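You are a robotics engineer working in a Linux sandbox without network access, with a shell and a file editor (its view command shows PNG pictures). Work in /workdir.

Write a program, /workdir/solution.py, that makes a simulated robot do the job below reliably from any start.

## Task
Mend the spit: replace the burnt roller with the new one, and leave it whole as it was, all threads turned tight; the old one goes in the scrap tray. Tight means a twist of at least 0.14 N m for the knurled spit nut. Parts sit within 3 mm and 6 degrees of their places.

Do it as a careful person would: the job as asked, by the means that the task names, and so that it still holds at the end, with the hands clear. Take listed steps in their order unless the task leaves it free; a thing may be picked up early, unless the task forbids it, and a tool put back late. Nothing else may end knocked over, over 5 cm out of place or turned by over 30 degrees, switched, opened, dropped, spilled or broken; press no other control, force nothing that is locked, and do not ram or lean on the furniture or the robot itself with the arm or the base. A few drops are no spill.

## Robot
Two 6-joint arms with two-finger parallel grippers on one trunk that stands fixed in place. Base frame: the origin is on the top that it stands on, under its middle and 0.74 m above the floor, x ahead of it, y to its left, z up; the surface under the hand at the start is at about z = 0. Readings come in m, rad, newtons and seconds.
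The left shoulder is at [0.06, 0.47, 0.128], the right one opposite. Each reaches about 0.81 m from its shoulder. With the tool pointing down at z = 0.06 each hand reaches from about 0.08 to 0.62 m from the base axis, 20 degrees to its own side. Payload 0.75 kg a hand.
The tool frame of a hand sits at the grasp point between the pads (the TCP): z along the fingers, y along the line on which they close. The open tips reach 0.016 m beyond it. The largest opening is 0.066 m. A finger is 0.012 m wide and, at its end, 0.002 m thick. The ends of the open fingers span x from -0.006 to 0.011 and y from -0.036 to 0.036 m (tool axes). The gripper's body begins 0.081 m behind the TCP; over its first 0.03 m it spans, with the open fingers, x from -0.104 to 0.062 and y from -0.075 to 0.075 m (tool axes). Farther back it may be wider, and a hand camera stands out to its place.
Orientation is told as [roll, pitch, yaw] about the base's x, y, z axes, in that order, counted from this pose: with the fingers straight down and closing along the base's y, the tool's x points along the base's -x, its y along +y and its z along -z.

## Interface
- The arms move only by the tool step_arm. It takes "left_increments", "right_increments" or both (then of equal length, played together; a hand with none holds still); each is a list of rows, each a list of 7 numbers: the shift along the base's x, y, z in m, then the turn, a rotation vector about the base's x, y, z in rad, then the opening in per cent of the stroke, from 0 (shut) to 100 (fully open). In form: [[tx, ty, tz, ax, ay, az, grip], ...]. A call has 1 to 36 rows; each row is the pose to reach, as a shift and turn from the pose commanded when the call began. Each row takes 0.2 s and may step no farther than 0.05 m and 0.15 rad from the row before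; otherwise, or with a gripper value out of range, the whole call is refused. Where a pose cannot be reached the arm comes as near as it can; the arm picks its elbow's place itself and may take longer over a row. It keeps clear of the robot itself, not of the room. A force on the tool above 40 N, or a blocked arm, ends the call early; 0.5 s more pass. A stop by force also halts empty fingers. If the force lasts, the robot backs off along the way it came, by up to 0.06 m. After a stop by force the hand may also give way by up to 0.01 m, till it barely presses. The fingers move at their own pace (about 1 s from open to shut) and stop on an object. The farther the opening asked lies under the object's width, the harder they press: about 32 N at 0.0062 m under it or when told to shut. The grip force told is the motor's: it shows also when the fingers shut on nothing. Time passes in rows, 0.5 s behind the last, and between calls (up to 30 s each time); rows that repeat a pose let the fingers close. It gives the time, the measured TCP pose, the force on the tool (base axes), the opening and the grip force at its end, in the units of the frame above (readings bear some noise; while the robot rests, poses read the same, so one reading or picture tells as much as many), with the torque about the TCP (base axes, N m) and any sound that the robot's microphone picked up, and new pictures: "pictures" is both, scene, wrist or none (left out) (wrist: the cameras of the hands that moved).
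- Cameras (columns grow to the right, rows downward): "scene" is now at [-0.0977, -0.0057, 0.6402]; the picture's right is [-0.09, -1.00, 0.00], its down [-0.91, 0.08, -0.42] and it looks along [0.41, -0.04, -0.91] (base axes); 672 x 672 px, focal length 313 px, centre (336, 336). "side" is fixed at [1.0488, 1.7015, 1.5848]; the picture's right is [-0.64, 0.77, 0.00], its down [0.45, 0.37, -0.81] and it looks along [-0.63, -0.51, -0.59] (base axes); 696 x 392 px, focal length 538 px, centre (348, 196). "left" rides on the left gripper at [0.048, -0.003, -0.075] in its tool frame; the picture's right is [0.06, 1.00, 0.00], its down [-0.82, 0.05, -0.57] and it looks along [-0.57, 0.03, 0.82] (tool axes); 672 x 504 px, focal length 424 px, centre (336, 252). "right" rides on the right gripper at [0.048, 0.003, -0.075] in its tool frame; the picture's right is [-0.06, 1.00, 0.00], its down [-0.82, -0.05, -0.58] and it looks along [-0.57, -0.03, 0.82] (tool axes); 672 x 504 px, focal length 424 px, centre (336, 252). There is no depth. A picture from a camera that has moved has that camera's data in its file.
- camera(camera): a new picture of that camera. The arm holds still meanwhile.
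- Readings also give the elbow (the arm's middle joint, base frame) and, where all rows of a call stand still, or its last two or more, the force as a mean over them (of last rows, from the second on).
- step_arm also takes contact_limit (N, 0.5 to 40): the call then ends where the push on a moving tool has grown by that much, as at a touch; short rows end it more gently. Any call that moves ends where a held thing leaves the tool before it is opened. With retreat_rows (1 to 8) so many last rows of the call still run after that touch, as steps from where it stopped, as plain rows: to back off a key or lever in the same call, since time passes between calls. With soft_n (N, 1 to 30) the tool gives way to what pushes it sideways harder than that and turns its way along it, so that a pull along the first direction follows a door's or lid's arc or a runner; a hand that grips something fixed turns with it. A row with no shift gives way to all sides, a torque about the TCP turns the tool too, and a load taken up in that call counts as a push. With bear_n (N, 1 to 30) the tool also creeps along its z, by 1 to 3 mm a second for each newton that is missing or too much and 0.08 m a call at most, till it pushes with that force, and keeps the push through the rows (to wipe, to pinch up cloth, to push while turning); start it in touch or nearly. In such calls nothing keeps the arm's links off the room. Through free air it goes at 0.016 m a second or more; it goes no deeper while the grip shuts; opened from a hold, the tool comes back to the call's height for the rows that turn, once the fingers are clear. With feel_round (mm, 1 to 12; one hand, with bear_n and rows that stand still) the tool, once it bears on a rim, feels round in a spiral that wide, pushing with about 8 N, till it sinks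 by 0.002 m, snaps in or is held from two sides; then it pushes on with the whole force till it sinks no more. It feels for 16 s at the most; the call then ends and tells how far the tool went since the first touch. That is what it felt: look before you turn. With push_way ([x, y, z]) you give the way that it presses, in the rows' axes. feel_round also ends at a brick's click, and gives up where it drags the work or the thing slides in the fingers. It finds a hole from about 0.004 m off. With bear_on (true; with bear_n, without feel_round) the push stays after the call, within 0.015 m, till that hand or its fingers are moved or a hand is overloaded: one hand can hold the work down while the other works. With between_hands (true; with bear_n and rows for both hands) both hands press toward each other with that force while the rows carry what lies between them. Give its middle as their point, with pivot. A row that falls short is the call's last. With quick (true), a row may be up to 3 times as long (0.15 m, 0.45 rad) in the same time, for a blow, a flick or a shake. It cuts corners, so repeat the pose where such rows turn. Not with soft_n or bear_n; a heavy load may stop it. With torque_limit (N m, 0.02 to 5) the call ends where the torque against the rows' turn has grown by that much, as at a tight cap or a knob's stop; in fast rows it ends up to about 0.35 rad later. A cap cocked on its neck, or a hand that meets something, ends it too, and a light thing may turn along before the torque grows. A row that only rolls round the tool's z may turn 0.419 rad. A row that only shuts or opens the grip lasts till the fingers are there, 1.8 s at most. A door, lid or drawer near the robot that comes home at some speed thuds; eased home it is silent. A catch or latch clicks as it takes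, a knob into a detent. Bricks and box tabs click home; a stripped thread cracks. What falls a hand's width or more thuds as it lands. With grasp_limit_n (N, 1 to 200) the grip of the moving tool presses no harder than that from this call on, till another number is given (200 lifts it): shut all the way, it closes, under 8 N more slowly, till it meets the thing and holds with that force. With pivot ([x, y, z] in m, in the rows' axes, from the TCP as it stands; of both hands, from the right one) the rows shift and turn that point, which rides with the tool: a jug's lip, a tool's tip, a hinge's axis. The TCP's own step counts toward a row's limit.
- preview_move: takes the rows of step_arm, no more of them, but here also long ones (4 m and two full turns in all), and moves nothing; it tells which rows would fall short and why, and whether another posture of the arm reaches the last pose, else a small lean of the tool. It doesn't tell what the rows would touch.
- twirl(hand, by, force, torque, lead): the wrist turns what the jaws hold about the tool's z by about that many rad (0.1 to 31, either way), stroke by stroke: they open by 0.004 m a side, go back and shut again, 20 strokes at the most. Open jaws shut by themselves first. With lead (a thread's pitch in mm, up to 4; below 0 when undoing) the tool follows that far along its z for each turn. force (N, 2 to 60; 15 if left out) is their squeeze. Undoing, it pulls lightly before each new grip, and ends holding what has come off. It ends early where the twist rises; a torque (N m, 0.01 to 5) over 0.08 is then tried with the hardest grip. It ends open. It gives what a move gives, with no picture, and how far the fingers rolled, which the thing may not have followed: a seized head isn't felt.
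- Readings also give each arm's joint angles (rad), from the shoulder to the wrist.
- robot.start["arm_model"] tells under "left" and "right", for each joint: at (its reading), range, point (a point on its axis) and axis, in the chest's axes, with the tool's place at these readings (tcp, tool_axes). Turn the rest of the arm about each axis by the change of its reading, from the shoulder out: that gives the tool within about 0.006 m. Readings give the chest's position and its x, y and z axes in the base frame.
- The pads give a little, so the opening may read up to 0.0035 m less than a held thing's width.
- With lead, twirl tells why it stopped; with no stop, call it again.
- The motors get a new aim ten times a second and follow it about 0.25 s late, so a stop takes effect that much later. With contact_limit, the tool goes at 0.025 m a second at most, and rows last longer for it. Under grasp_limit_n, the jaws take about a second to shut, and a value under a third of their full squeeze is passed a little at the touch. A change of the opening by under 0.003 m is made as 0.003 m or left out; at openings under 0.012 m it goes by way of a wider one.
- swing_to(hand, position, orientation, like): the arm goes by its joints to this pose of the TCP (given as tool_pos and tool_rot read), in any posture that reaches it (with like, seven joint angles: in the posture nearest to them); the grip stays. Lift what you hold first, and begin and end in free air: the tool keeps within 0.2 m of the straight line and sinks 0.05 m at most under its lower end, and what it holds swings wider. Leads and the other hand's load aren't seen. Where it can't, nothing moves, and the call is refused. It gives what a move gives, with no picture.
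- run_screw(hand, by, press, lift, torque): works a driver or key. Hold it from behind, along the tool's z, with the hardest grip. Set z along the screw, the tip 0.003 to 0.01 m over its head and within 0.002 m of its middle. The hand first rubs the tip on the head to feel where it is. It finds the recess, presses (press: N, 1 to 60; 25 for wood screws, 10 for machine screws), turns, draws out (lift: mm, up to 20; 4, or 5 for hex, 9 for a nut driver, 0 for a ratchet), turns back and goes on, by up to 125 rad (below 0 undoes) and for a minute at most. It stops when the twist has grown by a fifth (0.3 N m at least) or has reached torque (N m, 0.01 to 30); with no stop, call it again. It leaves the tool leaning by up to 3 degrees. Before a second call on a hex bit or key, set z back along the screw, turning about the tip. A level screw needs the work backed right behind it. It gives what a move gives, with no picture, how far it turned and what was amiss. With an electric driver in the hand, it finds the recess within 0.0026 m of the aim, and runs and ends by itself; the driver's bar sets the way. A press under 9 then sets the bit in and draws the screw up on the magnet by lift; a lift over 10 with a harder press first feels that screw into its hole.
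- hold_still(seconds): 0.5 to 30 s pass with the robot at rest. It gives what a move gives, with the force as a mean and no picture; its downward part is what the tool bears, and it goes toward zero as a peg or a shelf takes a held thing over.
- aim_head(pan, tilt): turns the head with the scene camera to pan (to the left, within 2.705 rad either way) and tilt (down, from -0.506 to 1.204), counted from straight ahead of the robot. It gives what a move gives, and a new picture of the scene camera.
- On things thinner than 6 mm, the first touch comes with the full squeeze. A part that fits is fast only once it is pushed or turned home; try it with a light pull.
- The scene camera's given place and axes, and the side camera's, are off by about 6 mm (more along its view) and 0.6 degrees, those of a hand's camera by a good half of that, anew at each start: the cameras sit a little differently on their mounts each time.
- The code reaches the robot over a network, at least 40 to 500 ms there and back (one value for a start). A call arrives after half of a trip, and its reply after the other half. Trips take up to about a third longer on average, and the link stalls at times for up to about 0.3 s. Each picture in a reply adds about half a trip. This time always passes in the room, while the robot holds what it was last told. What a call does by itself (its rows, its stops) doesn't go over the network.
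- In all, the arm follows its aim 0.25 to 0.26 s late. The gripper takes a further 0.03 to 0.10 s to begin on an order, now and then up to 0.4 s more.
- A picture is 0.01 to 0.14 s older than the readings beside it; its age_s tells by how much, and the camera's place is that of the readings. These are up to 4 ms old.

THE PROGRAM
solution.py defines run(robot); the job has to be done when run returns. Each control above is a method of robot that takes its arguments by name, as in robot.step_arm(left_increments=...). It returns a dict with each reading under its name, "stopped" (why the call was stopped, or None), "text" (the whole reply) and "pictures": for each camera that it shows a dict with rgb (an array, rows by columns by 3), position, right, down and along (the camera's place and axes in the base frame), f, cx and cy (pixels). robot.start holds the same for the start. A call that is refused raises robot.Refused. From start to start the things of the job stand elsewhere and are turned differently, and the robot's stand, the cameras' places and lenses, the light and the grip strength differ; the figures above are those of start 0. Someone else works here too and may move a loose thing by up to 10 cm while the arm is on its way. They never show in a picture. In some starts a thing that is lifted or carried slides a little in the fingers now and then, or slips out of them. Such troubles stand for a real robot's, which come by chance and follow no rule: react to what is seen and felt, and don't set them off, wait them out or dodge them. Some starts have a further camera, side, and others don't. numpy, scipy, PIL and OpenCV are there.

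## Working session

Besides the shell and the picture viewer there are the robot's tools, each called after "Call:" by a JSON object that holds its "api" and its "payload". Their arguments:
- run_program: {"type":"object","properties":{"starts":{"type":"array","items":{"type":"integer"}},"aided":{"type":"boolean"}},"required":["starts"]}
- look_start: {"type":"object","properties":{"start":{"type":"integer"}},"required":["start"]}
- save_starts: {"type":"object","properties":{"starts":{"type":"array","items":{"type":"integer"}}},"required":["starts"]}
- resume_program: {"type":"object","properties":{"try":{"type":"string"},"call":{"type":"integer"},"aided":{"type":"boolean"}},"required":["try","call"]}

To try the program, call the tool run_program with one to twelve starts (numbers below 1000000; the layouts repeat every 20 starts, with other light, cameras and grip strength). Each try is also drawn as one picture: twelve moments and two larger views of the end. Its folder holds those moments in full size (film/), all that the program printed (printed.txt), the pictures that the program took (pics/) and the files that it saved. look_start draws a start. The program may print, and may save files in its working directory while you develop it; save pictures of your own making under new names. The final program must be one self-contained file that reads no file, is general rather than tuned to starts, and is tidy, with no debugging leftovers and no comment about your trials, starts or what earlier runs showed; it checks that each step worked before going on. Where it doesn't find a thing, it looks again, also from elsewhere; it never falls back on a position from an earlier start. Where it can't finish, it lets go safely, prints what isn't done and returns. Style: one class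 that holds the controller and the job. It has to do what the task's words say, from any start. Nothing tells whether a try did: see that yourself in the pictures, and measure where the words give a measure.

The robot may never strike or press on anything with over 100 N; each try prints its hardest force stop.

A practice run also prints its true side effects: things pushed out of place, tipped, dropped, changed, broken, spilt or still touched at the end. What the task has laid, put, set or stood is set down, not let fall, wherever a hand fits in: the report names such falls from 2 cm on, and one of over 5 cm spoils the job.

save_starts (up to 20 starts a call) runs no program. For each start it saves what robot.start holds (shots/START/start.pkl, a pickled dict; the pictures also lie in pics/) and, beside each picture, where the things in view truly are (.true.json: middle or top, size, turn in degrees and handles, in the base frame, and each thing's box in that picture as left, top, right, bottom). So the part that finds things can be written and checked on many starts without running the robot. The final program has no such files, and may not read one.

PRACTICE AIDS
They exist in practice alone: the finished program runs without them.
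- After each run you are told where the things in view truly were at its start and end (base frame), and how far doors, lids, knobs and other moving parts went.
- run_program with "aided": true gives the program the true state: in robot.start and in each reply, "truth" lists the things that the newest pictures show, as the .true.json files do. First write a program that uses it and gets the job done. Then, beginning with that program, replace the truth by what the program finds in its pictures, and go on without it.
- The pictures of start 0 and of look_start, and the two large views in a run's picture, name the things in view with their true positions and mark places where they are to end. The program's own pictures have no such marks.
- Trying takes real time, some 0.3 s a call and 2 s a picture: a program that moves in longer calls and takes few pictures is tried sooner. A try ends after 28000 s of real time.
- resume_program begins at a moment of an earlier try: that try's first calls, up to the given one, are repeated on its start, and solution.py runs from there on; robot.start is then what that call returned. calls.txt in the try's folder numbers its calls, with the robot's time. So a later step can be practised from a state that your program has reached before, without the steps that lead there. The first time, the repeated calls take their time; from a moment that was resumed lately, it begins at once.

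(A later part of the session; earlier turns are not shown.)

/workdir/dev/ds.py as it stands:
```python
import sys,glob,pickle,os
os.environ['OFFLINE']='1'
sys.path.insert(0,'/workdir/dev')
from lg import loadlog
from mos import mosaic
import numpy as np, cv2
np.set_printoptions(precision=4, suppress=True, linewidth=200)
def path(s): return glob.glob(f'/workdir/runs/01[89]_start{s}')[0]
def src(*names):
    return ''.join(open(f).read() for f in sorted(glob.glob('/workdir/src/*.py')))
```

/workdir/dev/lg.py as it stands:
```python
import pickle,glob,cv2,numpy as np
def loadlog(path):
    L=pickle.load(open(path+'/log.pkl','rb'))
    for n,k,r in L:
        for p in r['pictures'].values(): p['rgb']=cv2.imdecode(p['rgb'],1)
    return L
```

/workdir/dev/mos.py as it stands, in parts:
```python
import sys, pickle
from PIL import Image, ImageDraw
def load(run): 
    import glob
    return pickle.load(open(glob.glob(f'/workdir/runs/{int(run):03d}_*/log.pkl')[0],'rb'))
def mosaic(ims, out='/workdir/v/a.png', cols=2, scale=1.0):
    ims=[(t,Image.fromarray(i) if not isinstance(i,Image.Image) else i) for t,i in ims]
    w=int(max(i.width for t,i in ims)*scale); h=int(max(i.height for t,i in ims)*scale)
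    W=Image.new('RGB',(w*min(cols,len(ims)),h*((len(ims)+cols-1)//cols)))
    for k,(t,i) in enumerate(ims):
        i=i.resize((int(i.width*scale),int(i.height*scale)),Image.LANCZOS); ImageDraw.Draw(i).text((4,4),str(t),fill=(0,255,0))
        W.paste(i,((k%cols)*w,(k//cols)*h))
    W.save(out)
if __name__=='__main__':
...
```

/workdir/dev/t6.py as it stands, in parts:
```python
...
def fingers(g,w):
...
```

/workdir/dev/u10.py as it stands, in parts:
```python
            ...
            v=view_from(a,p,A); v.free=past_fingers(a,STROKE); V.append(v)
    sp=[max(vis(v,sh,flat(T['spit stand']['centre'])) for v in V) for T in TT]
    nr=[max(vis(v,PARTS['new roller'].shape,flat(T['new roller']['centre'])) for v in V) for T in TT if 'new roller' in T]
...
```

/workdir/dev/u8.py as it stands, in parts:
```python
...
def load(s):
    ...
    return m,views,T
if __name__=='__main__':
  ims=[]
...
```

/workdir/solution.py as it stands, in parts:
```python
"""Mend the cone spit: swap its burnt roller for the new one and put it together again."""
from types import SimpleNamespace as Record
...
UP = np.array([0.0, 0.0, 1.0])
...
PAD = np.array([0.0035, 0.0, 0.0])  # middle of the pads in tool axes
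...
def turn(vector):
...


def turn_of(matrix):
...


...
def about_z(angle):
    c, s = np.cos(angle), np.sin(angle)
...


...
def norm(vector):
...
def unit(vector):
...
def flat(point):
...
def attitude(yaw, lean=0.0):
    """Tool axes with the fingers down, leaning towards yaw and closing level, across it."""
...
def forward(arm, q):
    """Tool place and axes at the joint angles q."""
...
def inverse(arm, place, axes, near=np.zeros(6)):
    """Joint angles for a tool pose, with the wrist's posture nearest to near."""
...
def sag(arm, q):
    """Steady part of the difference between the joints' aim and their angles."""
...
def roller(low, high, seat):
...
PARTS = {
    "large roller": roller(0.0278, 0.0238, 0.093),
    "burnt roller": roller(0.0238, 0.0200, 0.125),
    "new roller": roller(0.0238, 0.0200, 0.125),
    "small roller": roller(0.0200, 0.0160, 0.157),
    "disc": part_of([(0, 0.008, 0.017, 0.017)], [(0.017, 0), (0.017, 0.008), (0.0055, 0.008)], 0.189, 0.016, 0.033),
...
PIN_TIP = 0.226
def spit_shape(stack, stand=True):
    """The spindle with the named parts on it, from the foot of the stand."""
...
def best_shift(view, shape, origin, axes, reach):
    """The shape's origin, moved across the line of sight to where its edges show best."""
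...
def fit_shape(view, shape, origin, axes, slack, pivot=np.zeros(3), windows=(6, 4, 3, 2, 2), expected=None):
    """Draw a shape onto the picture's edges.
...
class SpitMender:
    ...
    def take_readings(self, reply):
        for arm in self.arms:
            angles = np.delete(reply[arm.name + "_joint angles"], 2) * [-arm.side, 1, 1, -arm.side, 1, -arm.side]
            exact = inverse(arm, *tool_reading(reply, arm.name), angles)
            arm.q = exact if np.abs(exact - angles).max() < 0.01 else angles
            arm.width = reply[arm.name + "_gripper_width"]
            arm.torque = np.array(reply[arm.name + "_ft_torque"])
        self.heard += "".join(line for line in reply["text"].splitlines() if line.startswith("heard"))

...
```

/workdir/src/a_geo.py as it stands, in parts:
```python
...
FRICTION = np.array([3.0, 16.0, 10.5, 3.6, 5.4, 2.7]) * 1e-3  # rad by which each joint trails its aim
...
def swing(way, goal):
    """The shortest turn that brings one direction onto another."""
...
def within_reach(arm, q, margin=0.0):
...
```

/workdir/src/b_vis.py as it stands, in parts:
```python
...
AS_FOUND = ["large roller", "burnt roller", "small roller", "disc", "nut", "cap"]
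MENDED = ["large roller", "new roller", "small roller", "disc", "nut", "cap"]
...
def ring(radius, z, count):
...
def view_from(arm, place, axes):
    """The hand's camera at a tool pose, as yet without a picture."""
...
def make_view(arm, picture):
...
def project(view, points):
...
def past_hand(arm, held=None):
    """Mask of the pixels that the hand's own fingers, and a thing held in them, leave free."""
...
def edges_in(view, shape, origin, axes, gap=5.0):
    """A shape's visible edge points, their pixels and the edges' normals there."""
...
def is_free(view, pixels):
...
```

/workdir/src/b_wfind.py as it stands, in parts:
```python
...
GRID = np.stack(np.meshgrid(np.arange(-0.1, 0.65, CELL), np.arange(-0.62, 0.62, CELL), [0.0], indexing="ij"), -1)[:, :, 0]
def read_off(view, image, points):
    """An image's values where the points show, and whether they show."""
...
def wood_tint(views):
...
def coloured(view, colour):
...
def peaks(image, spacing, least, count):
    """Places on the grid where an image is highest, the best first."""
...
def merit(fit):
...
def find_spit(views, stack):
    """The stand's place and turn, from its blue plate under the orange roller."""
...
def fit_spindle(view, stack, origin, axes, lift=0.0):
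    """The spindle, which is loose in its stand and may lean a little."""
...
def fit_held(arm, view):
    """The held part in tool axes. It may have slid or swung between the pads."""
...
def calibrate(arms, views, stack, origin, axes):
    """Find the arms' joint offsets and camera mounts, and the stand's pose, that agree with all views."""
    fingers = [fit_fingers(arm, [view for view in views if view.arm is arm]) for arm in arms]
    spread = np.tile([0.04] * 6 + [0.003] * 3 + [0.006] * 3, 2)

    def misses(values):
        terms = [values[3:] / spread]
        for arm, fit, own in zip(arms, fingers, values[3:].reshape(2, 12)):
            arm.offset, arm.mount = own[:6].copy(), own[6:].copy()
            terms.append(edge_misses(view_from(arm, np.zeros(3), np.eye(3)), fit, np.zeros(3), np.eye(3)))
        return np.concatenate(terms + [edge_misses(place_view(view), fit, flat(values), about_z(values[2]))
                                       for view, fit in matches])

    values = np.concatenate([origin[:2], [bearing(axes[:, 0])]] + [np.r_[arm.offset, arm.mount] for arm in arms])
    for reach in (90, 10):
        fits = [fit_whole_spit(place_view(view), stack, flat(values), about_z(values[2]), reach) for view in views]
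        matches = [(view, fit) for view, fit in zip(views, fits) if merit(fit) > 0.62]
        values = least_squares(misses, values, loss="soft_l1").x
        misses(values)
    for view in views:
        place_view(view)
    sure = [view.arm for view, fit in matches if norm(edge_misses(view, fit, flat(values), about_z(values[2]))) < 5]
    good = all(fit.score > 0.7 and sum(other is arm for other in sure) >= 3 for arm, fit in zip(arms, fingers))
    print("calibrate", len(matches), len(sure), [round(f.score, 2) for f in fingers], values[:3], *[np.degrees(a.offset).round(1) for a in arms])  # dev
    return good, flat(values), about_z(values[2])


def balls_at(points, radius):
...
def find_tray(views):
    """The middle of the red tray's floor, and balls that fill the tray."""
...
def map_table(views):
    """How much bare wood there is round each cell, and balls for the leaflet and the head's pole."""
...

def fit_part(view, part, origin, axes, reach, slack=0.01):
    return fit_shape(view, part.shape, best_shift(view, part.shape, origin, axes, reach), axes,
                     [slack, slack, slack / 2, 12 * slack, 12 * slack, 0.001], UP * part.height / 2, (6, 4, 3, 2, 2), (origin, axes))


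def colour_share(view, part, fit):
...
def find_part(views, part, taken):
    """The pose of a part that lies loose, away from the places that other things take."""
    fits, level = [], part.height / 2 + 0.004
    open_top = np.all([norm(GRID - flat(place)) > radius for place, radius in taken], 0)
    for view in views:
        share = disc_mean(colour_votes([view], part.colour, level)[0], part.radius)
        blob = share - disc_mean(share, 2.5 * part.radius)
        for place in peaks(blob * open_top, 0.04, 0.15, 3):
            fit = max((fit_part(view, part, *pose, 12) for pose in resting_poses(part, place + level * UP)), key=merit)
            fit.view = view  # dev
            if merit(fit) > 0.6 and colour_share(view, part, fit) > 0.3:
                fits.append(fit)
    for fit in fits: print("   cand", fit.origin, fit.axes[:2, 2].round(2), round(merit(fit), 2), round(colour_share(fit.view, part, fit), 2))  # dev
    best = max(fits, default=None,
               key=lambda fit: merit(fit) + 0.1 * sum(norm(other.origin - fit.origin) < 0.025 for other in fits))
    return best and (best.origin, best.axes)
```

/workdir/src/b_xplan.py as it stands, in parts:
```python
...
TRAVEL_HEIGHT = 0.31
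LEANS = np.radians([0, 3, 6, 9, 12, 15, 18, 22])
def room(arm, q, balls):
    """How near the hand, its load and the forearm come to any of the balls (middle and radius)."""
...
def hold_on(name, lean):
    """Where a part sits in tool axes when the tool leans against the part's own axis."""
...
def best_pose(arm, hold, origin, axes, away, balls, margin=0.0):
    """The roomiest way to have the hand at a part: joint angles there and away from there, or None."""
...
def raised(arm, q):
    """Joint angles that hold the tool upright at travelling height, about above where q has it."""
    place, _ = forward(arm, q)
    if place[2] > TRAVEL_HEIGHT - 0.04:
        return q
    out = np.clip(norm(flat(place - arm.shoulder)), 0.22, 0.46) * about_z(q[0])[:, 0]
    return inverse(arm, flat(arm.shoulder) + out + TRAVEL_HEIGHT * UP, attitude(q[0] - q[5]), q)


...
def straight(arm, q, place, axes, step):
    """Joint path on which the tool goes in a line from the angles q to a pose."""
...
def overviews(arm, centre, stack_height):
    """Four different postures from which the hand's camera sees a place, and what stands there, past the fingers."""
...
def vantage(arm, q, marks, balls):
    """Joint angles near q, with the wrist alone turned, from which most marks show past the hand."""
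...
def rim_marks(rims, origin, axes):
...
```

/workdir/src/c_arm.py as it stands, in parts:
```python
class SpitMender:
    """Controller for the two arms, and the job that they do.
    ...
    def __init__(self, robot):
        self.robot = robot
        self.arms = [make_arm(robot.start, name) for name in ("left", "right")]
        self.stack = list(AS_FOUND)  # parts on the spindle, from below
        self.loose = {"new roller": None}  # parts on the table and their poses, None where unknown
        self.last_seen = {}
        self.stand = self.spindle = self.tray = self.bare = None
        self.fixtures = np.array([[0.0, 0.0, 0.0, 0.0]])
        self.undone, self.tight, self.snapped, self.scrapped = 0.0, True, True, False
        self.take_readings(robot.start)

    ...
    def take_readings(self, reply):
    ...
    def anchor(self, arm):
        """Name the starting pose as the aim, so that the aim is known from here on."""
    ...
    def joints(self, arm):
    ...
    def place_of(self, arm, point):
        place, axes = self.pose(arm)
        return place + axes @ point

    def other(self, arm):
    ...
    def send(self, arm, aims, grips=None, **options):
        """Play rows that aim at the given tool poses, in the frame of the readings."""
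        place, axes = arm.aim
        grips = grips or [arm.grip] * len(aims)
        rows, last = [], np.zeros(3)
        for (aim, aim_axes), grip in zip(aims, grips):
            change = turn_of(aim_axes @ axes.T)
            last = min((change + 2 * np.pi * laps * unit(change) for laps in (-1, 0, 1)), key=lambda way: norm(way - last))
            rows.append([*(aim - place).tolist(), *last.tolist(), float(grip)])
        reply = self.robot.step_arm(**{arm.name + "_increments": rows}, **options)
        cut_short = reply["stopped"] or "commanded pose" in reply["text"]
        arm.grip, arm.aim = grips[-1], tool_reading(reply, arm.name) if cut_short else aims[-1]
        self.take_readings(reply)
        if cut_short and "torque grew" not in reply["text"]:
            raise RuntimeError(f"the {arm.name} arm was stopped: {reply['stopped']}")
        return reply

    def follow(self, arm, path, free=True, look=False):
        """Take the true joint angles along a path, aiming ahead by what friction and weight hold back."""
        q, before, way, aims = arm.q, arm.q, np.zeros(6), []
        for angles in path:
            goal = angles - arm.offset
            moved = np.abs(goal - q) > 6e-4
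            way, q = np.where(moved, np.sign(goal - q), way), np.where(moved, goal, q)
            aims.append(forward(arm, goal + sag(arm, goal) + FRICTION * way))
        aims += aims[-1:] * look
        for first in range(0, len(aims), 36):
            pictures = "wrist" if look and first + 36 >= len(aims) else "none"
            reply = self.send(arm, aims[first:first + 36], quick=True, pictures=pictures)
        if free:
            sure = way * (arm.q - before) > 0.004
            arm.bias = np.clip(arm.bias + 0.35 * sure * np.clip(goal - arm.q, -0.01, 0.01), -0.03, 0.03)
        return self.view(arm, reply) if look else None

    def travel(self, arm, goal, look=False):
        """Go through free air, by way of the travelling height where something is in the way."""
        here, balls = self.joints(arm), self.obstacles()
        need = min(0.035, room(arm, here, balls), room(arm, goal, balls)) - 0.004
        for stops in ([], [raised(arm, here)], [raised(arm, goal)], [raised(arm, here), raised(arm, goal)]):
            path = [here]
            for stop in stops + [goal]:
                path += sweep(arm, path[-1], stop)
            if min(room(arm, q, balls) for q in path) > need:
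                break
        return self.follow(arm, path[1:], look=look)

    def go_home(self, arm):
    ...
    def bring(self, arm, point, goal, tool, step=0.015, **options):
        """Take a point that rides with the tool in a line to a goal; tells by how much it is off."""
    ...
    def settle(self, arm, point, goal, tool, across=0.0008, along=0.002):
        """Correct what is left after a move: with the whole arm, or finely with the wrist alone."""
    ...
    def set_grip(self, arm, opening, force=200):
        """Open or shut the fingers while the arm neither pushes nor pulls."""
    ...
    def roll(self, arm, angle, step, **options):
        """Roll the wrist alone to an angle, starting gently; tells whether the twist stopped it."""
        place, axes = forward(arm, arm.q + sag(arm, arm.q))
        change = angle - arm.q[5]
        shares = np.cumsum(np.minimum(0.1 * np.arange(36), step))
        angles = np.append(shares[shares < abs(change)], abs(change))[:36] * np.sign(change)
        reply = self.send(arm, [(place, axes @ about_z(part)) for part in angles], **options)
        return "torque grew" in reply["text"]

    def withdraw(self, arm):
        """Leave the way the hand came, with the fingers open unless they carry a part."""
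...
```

```bash
cd /workdir && python - <<'EOF'
s=open('src/c_arm.py').read()
s=s.replace('''        here, balls = self.joints(arm), self.obstacles()
        need = min(0.035, room(arm, here, balls), room(arm, goal, balls)) - 0.004
        for stops in ([], [raised(arm, here)], [raised(arm, goal)], [raised(arm, here), raised(arm, goal)]):
''','''        here, balls = self.joints(arm), self.obstacles(arm)
        need = min(0.035, room(arm, here, balls), room(arm, goal, balls)) - 0.004
        ways = [[], [raised(arm, here)], [raised(arm, goal)], [raised(arm, here), raised(arm, goal)]]
        for stops in ways if here[4] * goal[4] > 0 else ways[-1:]:
''')
s=s.replace('''        place, axes = forward(arm, arm.q + sag(arm, arm.q))
        change = angle - arm.q[5]
        shares = np.cumsum(np.minimum(0.1 * np.arange(36), step))
        angles = np.append(shares[shares < abs(change)], abs(change))[:36] * np.sign(change)
        reply = self.send(arm, [(place, axes @ about_z(part)) for part in angles], **options)
        return "torque grew" in reply["text"]
''','''        (place, axes), change = arm.aim, angle - arm.q[5]
        turns = np.cumsum(np.minimum(0.1 * np.arange(1, 36), step))
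        turns = np.append(turns[turns < abs(change)], abs(change))[:36] * np.sign(change)
        return self.send(arm, [(place, axes @ about_z(part)) for part in turns], **options)
''').replace('starting gently; tells whether the twist stopped it."""','starting gently."""')
s=s.replace('''            place, axes = self.pose(arm)
            self.follow(arm, straight(arm, self.joints(arm), place + arm.way_out(place), axes, 0.015), free=False)
''','''            self.bring(arm, np.zeros(3), arm.way_out, self.pose(arm)[1], free=False)
''')
s=s.replace('''        self.fixtures = np.array([[0.0, 0.0, 0.0, 0.0]])
        self.undone, self.tight, self.snapped, self.scrapped = 0.0, True, True, False
''','''        self.fixtures = np.zeros((1, 4))
        self.undone, self.tight, self.scrapped = 0.0, True, False
''').replace("self.stand = self.spindle = self.tray","self.spindle = self.tray")
open('src/c_arm.py','w').write(s)
s=open('src/b_xplan.py').read()
s=s.replace('''    """Joint angles that hold the tool upright at travelling height, about above where q has it."""
    place, _ = forward(arm, q)
''','''    """Joint angles with an untwisted forearm that have the tool at travelling height, about above where q has it."""
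    place, axes = forward(arm, q)
    if q[4] < 0:
        high = inverse(arm, flat(place) + TRAVEL_HEIGHT * UP, axes, q)
        return np.array([*high[:3], 0, min(high[4], -0.35), 0])
''')
open('src/b_xplan.py','w').write(s)
s=open('src/b_wfind.py').read()
s=s.replace('''def fit_part(view, part, origin, axes, reach, slack=0.01):
    return fit_shape(view, part.shape, best_shift(view, part.shape, origin, axes, reach), axes,
                     [slack, slack, slack / 2, 12 * slack, 12 * slack, 0.001], UP * part.height / 2, (6, 4, 3, 2, 2), (origin, axes))
''','''def fit_part(view, part, origin, axes, reach, doubt=1.0):
    """A loose part; doubt tells how unsure its height and its lean are."""
    slack = [0.02, 0.02, 0.001 + 0.005 * doubt, 0.12 * doubt, 0.12 * doubt, 0.001]
    return fit_shape(view, part.shape, best_shift(view, part.shape, origin, axes, reach), axes, slack,
                     UP * part.height / 2, (8, 6, 4, 3, 2, 2), (origin, axes))
''').replace("return best and (best.origin, best.axes)","return best and Record(origin=best.origin, axes=best.axes, doubt=1.0)")
open('src/b_wfind.py','w').write(s)
EOF
cat > src/d_job.py <<'EOF'

    # ------------------------------------------------------------ looking

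    def view(self, arm, reply):
        """The reply's picture; a part in the hand is measured in it and then masked."""
        view = make_view(arm, reply["pictures"][arm.name])
        if arm.held:
            fit = fit_held(arm, view)
            print("   held", arm.held.name, round(fit.score, 2), fit.origin * 1e3, (fit.origin - arm.held.origin) * 1e3, np.degrees(turn_of(fit.axes @ arm.held.axes.T)))  # dev
            if fit.score > 0.45:
                arm.held.origin, arm.held.axes = fit.origin, fit.axes
            view.free = past_hand(arm, arm.held)
        return view

    def look_from(self, arm, q):
        self.go_home(self.other(arm))
        return self.travel(arm, q, look=True)

    def look_at(self, pose, marks):
        return self.look_from(pose.arm, vantage(pose.arm, pose.off, marks, self.obstacles(pose.arm)))

    def look_round(self, arm, centre, height):
        return [self.look_from(arm, q) for q in overviews(arm, flat(centre), height)]

    def scan(self, ahead):
        """Look across the table from both sides."""
        return [self.look_from(arm, inverse(arm, np.array([ahead, aside * arm.side, height]), attitude(-1.75 * arm.side, lean)))
                for arm in self.arms[::-1] for aside, height, lean in ((0.36, 0.35, -0.3), (0.28, 0.36, 0), (0.2, 0.39, 0.38))]

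    def searches(self, centre, height=0.03):
        """Sets of views, first round the place where a thing was last seen and then across the whole table."""
        if centre is not None:
            for arm in sorted(self.arms, key=lambda arm: norm(arm.shoulder - centre)):
                yield self.look_round(arm, centre, height)
        for ahead in (0.27, 0.38):
            yield self.scan(ahead)

    def survey(self):
        """Find the spit, calibrate both arms on it, and map the table with the tray and the new roller."""
        views = []
        for more in self.searches(None):
            views += more
            for arm in self.arms:
                arm.wood = wood_tint([view for view in views if view.arm is arm])
            stand = find_spit(more, self.stack)
            if stand:
                break
        else:
            raise RuntimeError("the spit isn't to be seen")
        for arm in self.arms:
            views += self.look_round(arm, stand[0], PIN_TIP)
        self.spindle = calibrate(self.arms, views, self.stack, *stand)
        self.bare, self.fixtures = map_table(views)
        self.tray = find_tray(views)
        self.loose["new roller"] = find_part(views, PARTS["new roller"], self.taken())

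    def taken(self):
        return [(self.spindle[0], 0.03)] + [(thing.origin, 0.02) for thing in self.loose.values() if thing]

    def obstacles(self, arm, *but):
        """Balls that fill what an arm has to keep off, but for the named things."""
        place, axes = self.pose(self.other(arm))
        hand = np.array([(-0.05, 0, -0.13), (0, 0.03, -0.12), (0, -0.03, -0.12), (0, 0, -0.2)]) @ axes.T + place
        things = {"fixtures": self.fixtures, "hand": balls_at(hand, 0.06)}
        if self.spindle:
            heights = np.arange(0.03, 0.23, 0.015)
            radii = np.interp(heights, [0.03, 0.1, 0.19, 0.22], [0.025, 0.031, 0.018, 0.009])
            things["spit"] = balls_at(self.spindle[0] + heights[:, None] * UP, radii)
            things["stand"] = balls_at(self.spindle[0] + ring(0.07, 0, 16), 0.015)
        if self.tray:
            things["tray"] = self.tray.balls
        for name, thing in self.loose.items():
            if thing:
                things[name] = balls_at([thing.origin + thing.axes[:, 2] * PARTS[name].height / 2], PARTS[name].radius + 0.003)
        return np.concatenate([balls for name, balls in things.items() if name not in but])

    def on_spindle(self, height):
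        origin, axes = self.spindle
        return origin + height * axes[:, 2]

    def see_spindle(self, view):
        """Take the spindle's pose from a view, if it shows there as expected."""
        origin, axes = self.spindle
        fit = fit_spindle(view, self.stack, flat(origin), axes, self.nut_lift())
        print("   spindle", round(fit.score, 2), round(fit.seen, 2), (fit.origin + PIN_TIP * fit.axes[:, 2]) * 1e3, np.degrees(fit.axes[:2, 2]))  # dev
        if merit(fit) > 0.45:
            self.spindle = fit.origin, fit.axes
        return merit(fit) > 0.45

    def nut_lift(self):
        return self.PITCH * np.clip(self.undone, 0, self.THREAD) * (self.stack[-1] == "nut")

    def sight_spit(self, pose):
        rims = spit_shape(self.stack).rims[-4:] + [(0.005, 0.2), (0.004, 0.213), (0.003, PIN_TIP)]
        if not self.see_spindle(self.look_at(pose, rim_marks(rims, *self.spindle))):
            self.spit_in_doubt = True
            raise RuntimeError("the spit doesn't show as expected")

    def sight_part(self, pose, name):
        part, thing = PARTS[name], self.loose[name]
        view = self.look_at(pose, rim_marks(part.shape.rims, thing.origin, thing.axes))
        fit = fit_part(view, part, thing.origin, thing.axes, 40, thing.doubt)
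        print("   part", name, round(fit.score, 2), round(fit.seen, 2), round(colour_share(view, part, fit), 2), fit.origin * 1e3, (fit.origin - thing.origin) * 1e3, np.degrees(fit.axes[:2, 2]))  # dev
        if merit(fit) < 0.5:
            self.loose[name], self.last_seen[name] = None, thing.origin
            raise RuntimeError(f"the {name} isn't where it was")
        thing.origin, thing.axes = fit.origin, fit.axes
        return view

    def locate_spit(self):
        for views in self.searches(self.spindle[0], PIN_TIP):
            stand = find_spit(views, self.stack)
            if stand:
                self.spindle, self.spit_in_doubt = stand, False
                return
        raise RuntimeError("the spit isn't to be seen")

    def locate_tray(self):
        for views in self.searches(self.last_seen.get("tray")):
            self.tray = find_tray(views)
            if self.tray:
                return
        raise RuntimeError("the scrap tray isn't to be seen")

    def locate(self, name):
        for views in self.searches(self.last_seen.get(name)):
            self.loose[name] = find_part(views, PARTS[name], self.taken())
            if self.loose[name]:
                return
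        raise RuntimeError(f"the {name} isn't to be seen")

    # ------------------------------------------------------------ choosing grips and places

    def pose_at(self, arm, hold, where, margin=0.0):
        """The best way to have a held part at the spit, in the tray, where it lies, or at a given place."""
        name, axes, rise, but = hold.name, np.eye(3), 0.07, [hold.name]
        if not isinstance(where, str):
            origin = where
        elif where == "spit":
            origin, rise, but = self.on_spindle(PARTS[name].seat), PIN_TIP + 0.022 - PARTS[name].seat, ["spit"]
        elif where == "tray":
            origin, rise, but = self.tray.floor, 0.1, ["tray", name]
        else:
            origin, axes = self.loose[name].origin, self.loose[name].axes
        return best_pose(arm, hold, origin, axes, lambda tool: rise * UP, self.obstacles(arm, *but), margin)

    def choose_grip(self, name, goal=None, arms=None):
        """The grip with the least lean that takes a part from where it is and, if there is a goal, suits there too."""
        for lean in LEANS:
            options = []
            for arm in arms or self.arms:
                grip = self.pose_at(arm, hold_on(name, lean), "spit" if name in self.stack else "table", 0.02)
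                if grip and (not goal or self.pose_at(arm, grip.hold, goal, 0.03)):
                    grip.cost += norm(forward(arm, grip.at)[0] - arm.shoulder)
                    options.append(grip)
            if options:
                print("   grip", name, [(o.arm.name, round(o.cost, 2), o.at.round(2)) for o in options], np.degrees(lean).round())  # dev
                return min(options, key=lambda option: option.cost)

    def free_spots(self, arms):
        """Bare places on the table that these arms reach, the handiest first."""
        gap = np.minimum(self.bare, 0.07)
        things = [(thing.origin, 0.03) for thing in self.loose.values() if thing] + [(self.spindle[0], 0.085)]
        for origin, radius in things + ([(self.tray.floor, 0.08)] if self.tray else []):
            gap = np.minimum(gap, norm(GRID - flat(origin)) - radius)
        worth = 1 + 3 * gap - norm(GRID - flat(self.spindle[0]))
        for arm in arms:
            out = GRID - flat(arm.shoulder)
            worth *= (norm(out) > 0.24) & (norm(out) < (0.5 if len(arms) == 1 else 0.55)) & (out[..., 0] > 0.33 * norm(out))
        return peaks(worth * (gap > 0.04), 0.03, 0, 25)

    # ------------------------------------------------------------ handling parts

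    def close_in(self, pose, origin, axes):
        """Put the open fingers round a part, coming along its axis."""
        arm, hold = pose.arm, pose.hold
        tool = swing(pose.tool @ hold.axes[:, 2], axes[:, 2]) @ pose.tool
        goal = origin + tool @ (PAD - hold.origin)
        above = goal + axes[:, 2] * (forward(arm, pose.off)[0] - forward(arm, pose.at)[0])[2]
        self.bring(arm, PAD, above, tool, 0.02)
        arm.way_out = above - tool @ PAD
        if self.bring(arm, PAD, goal + 0.002 * UP, tool)[2] > 0.008:
            raise RuntimeError(f"the fingers don't get down to the {hold.name}")
        self.settle(arm, PAD, goal, tool, 0.0015, 0.0015 if hold.name == "disc" else 0.0022)

    def grasp(self, arm, name, force):
        self.set_grip(arm, 0, force)
        print("   grasp", name, arm.width)  # dev
        if abs(arm.width - PARTS[name].width) > 0.004:
            raise RuntimeError(f"the fingers haven't got the {name}")

    def now_holding(self, arm, name, origin, axes):
        place, tool = self.pose(arm)
        axis = unit(axes[:, 2] @ tool * [1, 0, 1])
        arm.held = Record(name=name, width=arm.width, origin=(origin - place) @ tool * [1, 0, 1],
                          axes=attitude(0, np.arctan2(-axis[0], -axis[2])).T)
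        self.loose.pop(name, None)
        if name in self.stack:
            self.stack.remove(name)

    def take(self, grip):
        """Take a part off the spit or up from the table."""
        arm, name = grip.arm, grip.hold.name
        if name in self.stack:
            self.sight_spit(grip)
            origin, axes = self.on_spindle(PARTS[name].seat + self.nut_lift()), self.spindle[1]
        else:
            self.sight_part(grip, name)
            origin, axes = self.loose[name].origin, self.loose[name].axes
        self.close_in(grip, origin, axes)
        if self.stack[-1] == name == "nut":
            self.unscrew(grip)
        else:
            self.grasp(arm, name, 200 if name == "cap" else 22)
            self.now_holding(arm, name, origin, axes)
        self.withdraw(arm)

    def aligned(self, pose, axis):
        """The pose's tool axes, put right for how the part now sits in the fingers."""
        return swing(pose.tool @ pose.arm.held.axes[:, 2], axis) @ pose.tool

    def set_down(self, pose, spot):
        """Stand the held part on a level place and let it go."""
        arm, held = pose.arm, pose.arm.held
        tool = self.aligned(pose, UP)
        self.bring(arm, held.origin, spot + 0.045 * UP, tool, 0.02)
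        arm.way_out = spot + 0.06 * UP - tool @ held.origin
        self.bring(arm, held.origin, spot + 0.008 * UP, tool)
        miss = self.bring(arm, held.origin, spot - 0.003 * UP, tool, 0.006, free=False)
        print("   set down", miss * 1e3)  # dev
        if miss[2] > 0.009:
            self.bare[norm(GRID - flat(spot)) < 0.05] = 0
            raise RuntimeError(f"something is in the way of the {held.name}")
        arm.held, self.loose[held.name] = None, Record(origin=spot + flat(miss), axes=np.eye(3), doubt=0.1)
        self.withdraw(arm)
        return self.sight_part(pose, held.name)

    def park(self, arm, *others):
        for spot in self.free_spots([arm, *others]):
            pose = self.pose_at(arm, arm.held, spot)
            if pose and room(arm, pose.at, self.obstacles(arm)) > 0.012:
                print("   park", spot, pose.at.round(2))  # dev
                self.look_from(arm, pose.off)
                self.set_down(pose, spot)
                return
        raise RuntimeError(f"there is no free place for the {arm.held.name}")

    def scrap(self, arm):
        """Stand the burnt roller in the tray."""
        pose, floor = self.pose_at(arm, arm.held, "tray"), self.tray.floor
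        if not pose:
            raise RuntimeError("the scrap tray is out of reach")
        marks = floor + np.array([ring(radius, 0.015, 16) for radius in (0.02, 0.035, 0.048)])
        view = self.look_at(pose, marks)
        red, seen = read_off(view, coloured(view, "red"), marks)
        print("   tray red", red[seen].mean(), seen.mean())  # dev
        if not seen.any() or red[seen].mean() < 0.85:
            self.tray, self.last_seen["tray"] = None, floor
            raise RuntimeError("the scrap tray isn't where it was")
        view = self.set_down(pose, floor)
        red, seen = read_off(view, coloured(view, "red"), marks[1:2])
        print("   tray red", red[seen].mean(), seen.mean())  # dev
        self.scrapped = seen.any() and red[seen].mean() > 0.4
        if not self.scrapped:
            self.tray, self.last_seen["tray"] = None, floor
            raise RuntimeError("the burnt roller isn't in the tray")

    def put_on(self, arm):
        """Lower the held part over the spindle; the nut is given its first turn and the cap is pushed home."""
        held, pose = arm.held, self.pose_at(arm, arm.held, "spit")
        if not pose:
            raise RuntimeError("the spit is out of reach")
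        self.sight_spit(pose)
        tool, rest = self.aligned(pose, self.spindle[1][:, 2]), PARTS[held.name].seat + self.THREAD * self.PITCH * (held.name == "nut")
        self.bring(arm, held.origin, self.on_spindle(PIN_TIP + 0.01), tool)
        arm.way_out = self.on_spindle(PIN_TIP + 0.022) - tool @ held.origin
        self.settle(arm, held.origin, self.on_spindle(PIN_TIP + 0.007), tool, along=0.003)
        for height in [stop for stop in (0.212, 0.197) if stop > rest + 0.004] + [rest - 0.003]:
            miss = self.bring(arm, held.origin, self.on_spindle(height), tool, 0.008, free=False)
            print("   lowered", height, miss * 1e3)  # dev
            if miss[2] > 0.009:
                raise RuntimeError(f"the {held.name} doesn't go over the spindle")
        if held.name == "cap":
            self.push_home(arm, tool)
        arm.held = None
        self.stack.append(held.name)
        if held.name == "nut":
            self.undone, self.tight = self.THREAD, False
            self.twist(arm, self.ROLL, 0.2)
        self.withdraw(arm)
        self.sight_spit(pose)

    def stays_behind(self, arm):
        """Lift the held part a little and see whether the spindle stays in its stand; if not, lower it again."""
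        (place, tool), (origin, axes) = self.pose(arm), self.spindle
        view = self.follow(arm, straight(arm, self.joints(arm), place + 0.014 * axes[:, 2], tool, 0.007), free=False, look=True)
        seated, lifted = (fit_spindle(view, self.stack, flat(origin) + shift, axes) for shift in (0, self.pose(arm)[0] - place))
        print("   lift test", seated.score, seated.origin, lifted.score, lifted.origin, seated.seen)  # dev
        behind = max(seated, lifted, key=lambda fit: fit.score).origin[2] < 0.006
        if not behind:
            self.bring(arm, np.zeros(3), place, tool, 0.007, free=False)
        return behind

    # ------------------------------------------------------------ the cap

    def pull_cap(self):
        """One hand holds the spit down by a roller while the other pulls the cap off."""
        options = []
        for holder in self.arms:
            grip, name = self.choose_grip("cap", arms=[self.other(holder)]), self.stack[1]
            clamp = best_pose(holder, hold_on(name, np.pi / 2), self.on_spindle(PARTS[name].seat), np.eye(3),
                              lambda tool: -0.06 * tool[:, 2], self.obstacles(holder, "spit", "hand"), 0.03)
            print("   clamp", holder.name, clamp and (clamp.cost, clamp.at.round(2)))  # dev
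            options += [(grip, clamp)] * bool(grip and clamp)
        if not options:
            raise RuntimeError("the hands can't both get at the spit")
        grip, clamp = min(options, key=lambda pair: pair[0].cost + pair[1].cost)
        holder = clamp.arm
        self.go_home(holder)
        self.see_spindle(self.look_from(holder, clamp.off))
        goal = self.on_spindle(PARTS[clamp.hold.name].seat) + clamp.tool @ (PAD - clamp.hold.origin)
        holder.way_out = self.pose(holder)[0]
        self.bring(holder, PAD, goal, clamp.tool)
        self.settle(holder, PAD, goal, clamp.tool, 0.002, 0.004)
        self.grasp(holder, clamp.hold.name, 200)
        self.bring(holder, PAD, self.place_of(holder, PAD) - 0.02 * UP, self.pose(holder)[1], 0.005, free=False)
        self.take(grip)
        self.go_home(grip.arm)
        self.withdraw(holder)
        self.park(grip.arm)

    def push_home(self, arm, tool):
        for depth in np.arange(0.008, 0.03, 0.004):
            miss = self.bring(arm, arm.held.origin, self.on_spindle(PARTS["cap"].seat - depth), tool, 0.004, free=False)
            print("   push", depth, miss * 1e3, self.heard)  # dev
            if "snap" in self.heard:
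                return
        self.set_grip(arm, 0)
        if self.stays_behind(arm):
            raise RuntimeError("the cap hasn't snapped on")

    # ------------------------------------------------------------ the nut

    def regrip_nut(self, grip, angle, force):
        """Let go of the nut, roll the wrist to an angle and take it again, close to the roll's axis."""
        arm, nut = grip.arm, PARTS["nut"]
        self.set_grip(arm, 66)
        self.roll(arm, angle, 0.44, quick=True)
        self.see_spindle(self.view(arm, self.send(arm, [arm.aim], pictures="wrist")))
        tool = grip.tool @ about_z(angle + arm.offset[5] - grip.at[5])
        self.settle(arm, PAD * [0.5, 0, 1], self.on_spindle(nut.seat + self.nut_lift() + 0.012), tool, 0.0012)
        self.grasp(arm, "nut", force)

    def twist(self, arm, angle, step=0.4, **options):
        """Turn the gripped nut by rolling the wrist to an angle; tells whether its twist stopped the turn."""
        before = arm.q[5]
        reply = self.roll(arm, angle, step, **options)
        change = arm.q[5] - before
        self.undone -= np.sign(change) * max(abs(change) - 0.15, 0)
        print("   twist", round(change, 2), round(self.undone / 2 / np.pi, 2), arm.width, reply[arm.name + "_ft_torque"], reply["stopped"])  # dev
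        return "torque grew" in reply["text"]

    def unscrew(self, grip):
        """Undo the nut stroke by stroke; the last stroke ends with the pads upright, to lift it off."""
        arm = grip.arm
        start = level = grip.at[5] - arm.offset[5]
        for _ in range(14):
            last = start > level and self.undone + start - level > self.THREAD + 1.2
            self.regrip_nut(grip, start, 200 if self.tight else 16)
            self.twist(arm, level if last else -self.ROLL)
            self.tight, start = False, self.ROLL
            if last:
                self.now_holding(arm, "nut", self.on_spindle(PARTS["nut"].seat + self.nut_lift()), self.spindle[1])
                if self.stays_behind(arm):
                    return
                arm.held, self.undone = None, self.undone - 5
                self.stack.append("nut")
        raise RuntimeError("the nut doesn't come off")

    def screw_tight(self):
        """Run the nut down, and tighten it with the hardest grip until the twist is well over what is asked."""
        grip = self.choose_grip("nut")
        if not grip:
            raise RuntimeError("the nut is out of reach")
        arm, level = grip.arm, grip.at[5] - grip.arm.offset[5]
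        self.sight_spit(grip)
        self.close_in(grip, self.on_spindle(PARTS["nut"].seat + self.nut_lift()), self.spindle[1])
        for _ in range(12):
            self.regrip_nut(grip, -self.ROLL, 16)
            if self.twist(arm, self.ROLL, torque_limit=0.12) and self.undone < 0.3 * self.THREAD:
                self.regrip_nut(grip, level - 0.6, 200)
                self.tight = self.twist(arm, level + 0.8, 0.04, torque_limit=0.3)
            if self.tight:
                self.undone = 0.0
                self.withdraw(arm)
                self.sight_spit(grip)
                return
        raise RuntimeError("the nut doesn't get tight")

    # ------------------------------------------------------------ the job

    def transfer(self, name, goal):
        """Carry a part to the spit, to the tray or, with no goal, to the table.

        Where no one hand reaches both ends, it is first put where both hands reach.
        """
        direct = self.choose_grip(name, goal)
        grip = direct or self.choose_grip(name)
        if not grip:
            raise RuntimeError(f"the {name} is out of reach")
        self.take(grip)
        if not direct:
            self.park(grip.arm, self.other(grip.arm))
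        else:
            {"spit": self.put_on, "tray": self.scrap, None: self.park}[goal](grip.arm)

    def next_step(self):
        """The step that the present state calls for, with its arguments; None when all is done."""
        lost, top = [name for name, thing in self.loose.items() if not thing], self.stack[-1]
        if self.bare is None:
            return self.survey,
        if self.spit_in_doubt:
            return self.locate_spit,
        if lost:
            return self.locate, lost[0]
        if not self.tray and not self.scrapped:
            return self.locate_tray,
        if self.stack != MENDED[:len(self.stack)]:
            return (self.pull_cap,) if top == "cap" else (self.transfer, top, "tray" if top == "burnt roller" else None)
        if not self.scrapped:
            return self.transfer, "burnt roller", "tray"
        if top == "nut" and not self.tight:
            return self.screw_tight,
        if self.stack != MENDED:
            return self.transfer, MENDED[len(self.stack)], "spit"

    def back_off(self):
        """Get both hands clear, and put down what they carry."""
        arms = sorted(self.arms, key=lambda arm: -arm.q[4])
        for arm in arms:
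            self.withdraw(arm)
            if self.other(arm).way_out is not None:
                self.go_home(arm)
        for arm in arms:
            if arm.held:
                self.park(arm)

    def work(self):
        for arm in self.arms:
            self.anchor(arm)
        setbacks = 0
        for _ in range(60):
            try:
                self.back_off()
                step = self.next_step()
                if not step or setbacks > 10:
                    break
                print("STEP", step[0].__name__, step[1:])  # dev
                step[0](*step[1:])
            except (RuntimeError, self.robot.Refused) as trouble:
                setbacks += 1
                print("Setback:", trouble)
                if setbacks >= MAX_SETBACKS: return  # dev
        for arm in self.arms:
            self.go_home(arm)


def run(robot):
    SpitMender(robot).work()
EOF
python - <<'EOF'
s=open('/workdir/src/c_arm.py').read()
s=s.replace("        self.undone, self.tight, self.scrapped = 0.0, True, False\n","        self.undone = 0.0  # rad by which the nut is unscrewed\n        self.tight, self.scrapped, self.spit_in_doubt = True, False, False\n")
open('/workdir/src/c_arm.py','w').write(s)
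s=open('/workdir/src/b_wfind.py').read()
s=s.replace('''    good = all(fit.score > 0.7 and sum(other is arm for other in sure) >= 3 for arm, fit in zip(arms, fingers))
''','').replace('''    return good, flat(values), about_z(values[2])
''','''    if not all(fit.score > 0.7 and sum(other is arm for other in sure) >= 3 for arm, fit in zip(arms, fingers)):
        raise RuntimeError("the views of the spit don't agree")
    return flat(values), about_z(values[2])
''')
open('/workdir/src/b_wfind.py','w').write(s)
EOF
cat > /workdir/dev/tail.py <<'EOF'


# ================= dev =================
import pickle, traceback, time, builtins, os
np.set_printoptions(precision=2, suppress=True, linewidth=220, legacy='1.25')
MAX_SETBACKS=4
CLOCK=[0,0]
def print(*a,**k):
    if os.environ.get('OFFLINE'): return builtins.print(f'[{CLOCK[0]}]',*a,**k)
    with open('dbg.txt','a') as f: builtins.print(f'[{CLOCK[0]} {CLOCK[1]:.0f}]',*a,file=f)
    if a and a[0] in('Setback:',) or str(a[0]).startswith('Not done'): builtins.print(f'[{CLOCK[0]}]',*a)
class Recorder:
    def __init__(s, robot):
        s.robot=robot; s.start=robot.start; s.Refused=robot.Refused; s.n=0; s.keep('start',{},robot.start)
    def keep(s,name,k,r):
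        r=dict(r); r['pictures']={c:{**p,'rgb':cv2.imencode('.png',p['rgb'])[1]} for c,p in (r.get('pictures') or {}).items() if c in('left','right')}
        with open('log.pkl','ab') as f: pickle.dump((name,k,r),f)
    def __getattr__(s,name):
        def call(**k):
            r=getattr(s.robot,name)(**k); s.keep(name,k,r); s.n+=1; CLOCK[:]=s.n,r.get('time_s',0)
            if r.get('stopped') or 'reach' in r['text'] or 'heard' in r['text'] or 'short' in r['text']:
                print('   !!',[l[:200] for l in r['text'].split('\n') if not l.startswith(('time_s','left_','right_','chest','head ','left joints','right joints'))])
            return r
        return call
def run(robot):
    m=SpitMender(Recorder(robot))
    try: m.work()
    except Exception:
        print(traceback.format_exc()); builtins.print(traceback.format_exc()[-300:])
    print('END',m.stack,m.tight,m.scrapped)
EOF
cat > /workdir/mk.sh <<'EOF'
#!/bin/sh
cd /workdir && cat src/*.py dev/tail.py > solution.py && python -m py_compile solution.py
EOF
chmod +x /workdir/mk.sh; /workdir/mk.sh; wc -l /workdir/src/*
```

```text
  125 /workdir/src/a_geo.py
  242 /workdir/src/b_vis.py
  198 /workdir/src/b_wfind.py
  118 /workdir/src/b_xplan.py
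  151 /workdir/src/c_arm.py
  469 /workdir/src/d_job.py
 1303 total
```

```bash
cd /workdir/dev && cat > mock.py <<'EOF'
from ds import *
import builtins,time,traceback
exec(src()); MAX_SETBACKS=2
LOG=[]
def print(*a,**k): LOG.append(' '.join(map(str,a)))
def prepared(s):
    f=f'/tmp/prep{s}.pkl'
    L=loadlog(path(s)); m=SpitMender(Record(start=L[0][2]))
    if not os.path.exists(f):
        views=[];T={}
        for n,k,r in L:
            for t in r.get('truth') or []: T.setdefault(t['name'],t)
        for n,k,r in L[1:]:
            m.take_readings(r); views+=[make_view(a,r['pictures'][a.name]) for a in m.arms if a.name in r['pictures']]
        for a in m.arms: a.wood=wood_tint([v for v in views if v.arm is a])
        m.spindle=calibrate(m.arms,views,AS_FOUND,flat(T['spit stand']['centre']),about_z(np.radians(T['spit stand']['yaw'])))
        pickle.dump((m.spindle,*map_table(views),find_tray(views),find_part(views,PARTS['new roller'],m.taken()),[(a.offset,a.mount,a.wood) for a in m.arms],T),open(f,'wb'))
    m.spindle,m.bare,m.fixtures,m.tray,m.loose['new roller'],am,m.T=pickle.load(open(f,'rb'))
    for a,x in zip(m.arms,am): a.offset,a.mount,a.wood=x
    m.take_readings(L[0][2])
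    return m
def mock(m):
    st=Record(t=0,pics=0,calls=0,minroom=(1,''),reach=0)
    def send(arm,aims,grips=None,**o):
        assert 1<=len(aims)<=36
        p,A=arm.aim
        for a,B in aims:
            lim=(.15,.45) if o.get('quick') else (.05,.419)
            assert norm(a-p)<=lim[0] and norm(turn_of(B@A.T))<=lim[1],(norm(a-p),norm(turn_of(B@A.T)))
            p,A=a,B; arm.q=inverse(arm,p,A,arm.q+sag(arm,arm.q)); q=arm.q; arm.q=q-sag(arm,q-sag(arm,q))
            if not within_reach(arm,m.joints(arm),-.025) and abs(arm.q[4])>.3: st.reach+=1; print('   REACH',arm.name,arm.q.round(2))
            r=room(arm,m.joints(arm),m.obstacles(arm,*(['spit','tray',*m.loose] if arm.way_out is not None else [])))
            if r<st.minroom[0]: st.minroom=(round(r,3),[l for l in LOG if l.startswith('STEP')][-1],arm.name,m.pose(arm)[0].round(2))
        arm.aim=p,A; st.t+=.2*len(aims)+.8; st.calls+=1; st.pics+=o.get('pictures')=='wrist'
        if grips: arm.grip=grips[-1]; arm.width=arm.grip*.00066
        m.heard='snap'
        return {'text':'torque grew' if 'torque_limit' in o and m.undone<5 else '','stopped':None,arm.name+'_ft_torque':0}
    m.send=send; m.anchor=lambda a:None; FRICTION[:]=0
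    def view(arm,r):
        v=Record(**vars(view_from(arm,*m.pose(arm))),free=past_hand(arm,arm.held),arm=arm); v.tints=np.zeros((504,672,3),np.float32)+np.float32(arm.wood+[-.3,.6,0]); return v
    m.view=view
    def see(v):
        e=edges_in(v,spit_shape(m.stack),*m.spindle)[1]; print('   vis',is_free(v,e).mean().round(2),is_free(v,project(v,m.on_spindle(.222)[None]))); return True
    m.see_spindle=see
    m.sight_part=lambda pose,name: m.look_at(pose,rim_marks(PARTS[name].shape.rims,m.loose[name].origin,m.loose[name].axes))
    def grasp(arm,name,f): m.set_grip(arm,0); arm.width=PARTS[name].width
    m.grasp=grasp; m.stays_behind=lambda a:True
    m.robot=Record(Refused=KeyboardInterrupt)
    return st
if __name__=='__main__':
  for s in range(int(sys.argv[1]),int(sys.argv[2])):
    LOG.clear(); m=prepared(s); st=mock(m); t=time.time()
    try: m.work()
    except Exception: LOG.append('Setback '+traceback.format_exc()[-700:])
    open(f'/tmp/mock{s}.txt','w').write('\n'.join(l for l in LOG if 'miss' not in l))
    builtins.print(s,m.stack==MENDED,'t',round(st.t),'pics',st.pics,'reach',st.reach,'room',st.minroom,'cpu',round(time.time()-t),' '.join(l.split("('")[1][0]+l.split()[-1][:-2] for l in LOG if l.startswith('   grip')),[l for l in LOG if l.startswith('Setback')])
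EOF
(OMP_NUM_THREADS=1 python mock.py 110 120 > /tmp/o2 2>&1 & OMP_NUM_THREADS=1 python mock.py 100 110 > /tmp/o1 2>&1; wait; cat /tmp/o1 /tmp/o2 | cut -c1-900)
```

```text
100 False t 241 pics 25 reach 1 room (np.float64(-0.001), "STEP transfer ('burnt roller', 'tray')", 'right', array([ 0.16, -0.08,  0.26])) cpu 1 r6 r6 r6 r6 r6 r0 ['Setback: there is no free place for the burnt roller', 'Setback: there is no free place for the burnt roller']
101 True t 482 pics 49 reach 6 room (np.float64(-0.013), "STEP transfer ('disc', 'spit')", 'left', array([0.14, 0.05, 0.25])) cpu 2 r22 l9 l9 l9 l9 l9 l9 l9 l9 l9 l9 l9 []
102 False t 35 pics 2 reach 2 room (np.float64(0.018), 'STEP pull_cap ()', 'left', array([ 0.19, -0.04,  0.27])) cpu 0 r0 l15 ['Setback: there is no free place for the cap', 'Setback: there is no free place for the cap']
103 True t 480 pics 49 reach 10 room (np.float64(-0.013), "STEP transfer ('disc', 'spit')", 'left', array([0.22, 0.02, 0.25])) cpu 1 r12 l0 l0 l0 l3 l3 l3 l3 l0 l0 l0 l0 []
104 True t 510 pics 52 reach 6 room (np.float64(-0.013), "STEP transfer ('disc', 'spit')", 'right', array([0.2 , 0.  , 0.25])) cpu 2 r15 l6 l6 l6 l6 l9 r0 r9 r6 r6 r6 r6 []
105 True t 505 pics 52 reach 5 room (np.float64(-0.013), "STEP transfer ('disc', 'spit')", 'right', array([ 0.19, -0.  ,  0.25])) cpu 2 r0 l6 r0 r0 r3 l22 l9 r0 r6 r0 r0 r0 r9 ['Setback: there is no free place for the small roller']
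106 True t 480 pics 49 reach 6 room (np.float64(-0.013), "STEP transfer ('disc', 'spit')", 'left', array([0.13, 0.11, 0.25])) cpu 2 l12 l12 l12 l12 l12 l12 l12 l12 l12 l12 l12 []
107 True t 475 pics 49 reach 2 room (np.float64(-0.013), "STEP transfer ('disc', 'spit')", 'left', array([0.26, 0.09, 0.25])) cpu 1 l0 l0 l0 l0 l0 l0 l0 l0 l0 l0 l0 []
108 True t 487 pics 49 reach 5 room (np.float64(-0.013), "STEP transfer ('disc', 'spit')", 'right', array([ 0.32, -0.06,  0.25])) cpu 2 r0 r0 r0 r6 r6 r6 r6 r0 r0 r0 r0 []
109 True t 508 pics 52 reach 3 room (np.float64(-0.013), "STEP transfer ('disc', 'spit')", 'right', array([ 0.18, -0.01,  0.25])) cpu 2 r18 r0 r0 r0 l9 l12 r0 r3 r3 r3 r0 r3 []
110 False t 212 pics 21 reach 1 room (np.float64(-0.008), "STEP transfer ('nut', None)", 'right', array([ 0.12, -0.09,  0.22])) cpu 1 r15 r15 r15 r15 ['Setback: the burnt roller is out of reach', 'Setback: the burnt roller is out of reach']
111 True t 511 pics 52 reach 5 room (np.float64(-0.013), "STEP transfer ('disc', 'spit')", 'right', array([ 0.2 , -0.01,  0.25])) cpu 2 r0 r0 r0 r0 l12 l12 r0 r3 r0 r0 r0 r0 []
112 False t 1171 pics 189 reach 3 room (np.float64(0.013), "STEP transfer ('burnt roller', 'tray')", 'right', array([ 0.18, -0.05,  0.29])) cpu 13 r0 r0 r0 r0 r0 r0 r0 r0 r0 r0 r0 r0 r0 r0 r0 r0 r0 r0 r0 r0 r0 r0 r0 r0 r0 r0 r0 r0 r0 r0 r0 r0 r0 r0 r0 r0 r0 r0 r0 r0 r0 r0 r0 r0 r0 r0 r0 r0 r0 r0 r0 r0 r0 r0 r0 r0 r0 r0 r0 r0 []
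113 True t 475 pics 49 reach 6 room (np.float64(-0.013), "STEP transfer ('disc', 'spit')", 'left', array([0.21, 0.04, 0.25])) cpu 2 r18 l0 l0 l0 l0 l0 l0 l0 l0 l0 l0 l0 []
114 False t 236 pics 24 reach 0 room (np.float64(0.002), "STEP transfer ('burnt roller', 'tray')", 'right', array([ 0.15, -0.07,  0.27])) cpu 1 r9 r9 r9 r9 r12 ['Setback: the new roller is out of reach', 'Setback: the new roller is out of reach']
115 True t 482 pics 49 reach 2 room (np.float64(-0.013), "STEP transfer ('disc', 'spit')", 'left', array([0.14, 0.11, 0.25])) cpu 1 l6 l6 l6 l6 l6 l9 l9 l9 l9 l6 l9 []
116 True t 476 pics 49 reach 6 room (np.float64(-0.013), "STEP transfer ('disc', 'spit')", 'left', array([0.17, 0.13, 0.25])) cpu 2 l0 l0 l0 l0 l0 l0 l0 l0 l0 l0 l0 []
117 False t 1178 pics 189 reach 3 room (np.float64(0.001), "STEP transfer ('disc', None)", 'right', array([ 0.2 , -0.16,  0.16])) cpu 15 r9 r9 r9 r9 r9 r0 r0 r0 r0 r0 r0 r0 r0 r0 r0 r0 r0 r0 r0 r0 r0 r0 r0 r0 r0 r0 r0 r0 r0 r0 r0 r0 r0 r0 r0 r0 r0 r0 r0 r0 r0 r0 r0 r0 r0 r0 r0 r0 r0 r0 r0 r0 r0 r0 r0 r0 r0 r0 r0 r0 []
118 False t 1173 pics 189 reach 2 room (np.float64(-0.005), "STEP transfer ('disc', None)", 'right', array([ 0.2 , -0.11,  0.2 ])) cpu 12 r9 r9 r9 r9 r9 r0 r0 r0 r0 r0 r0 r0 r0 r0 r0 r0 r0 r0 r0 r0 r0 r0 r0 r0 r0 r0 r0 r0 r0 r0 r0 r0 r0 r0 r0 r0 r0 r0 r0 r0 r0 r0 r0 r0 r0 r0 r0 r0 r0 r0 r0 r0 r0 r0 r0 r0 r0 r0 r0 r0 []
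119 True t 482 pics 49 reach 9 room (np.float64(-0.013), "STEP transfer ('disc', 'spit')", 'left', array([0.2 , 0.02, 0.25])) cpu 2 r12 l0 l0 l0 l0 l0 l3 l3 l3 l3 l0 l3 []
```

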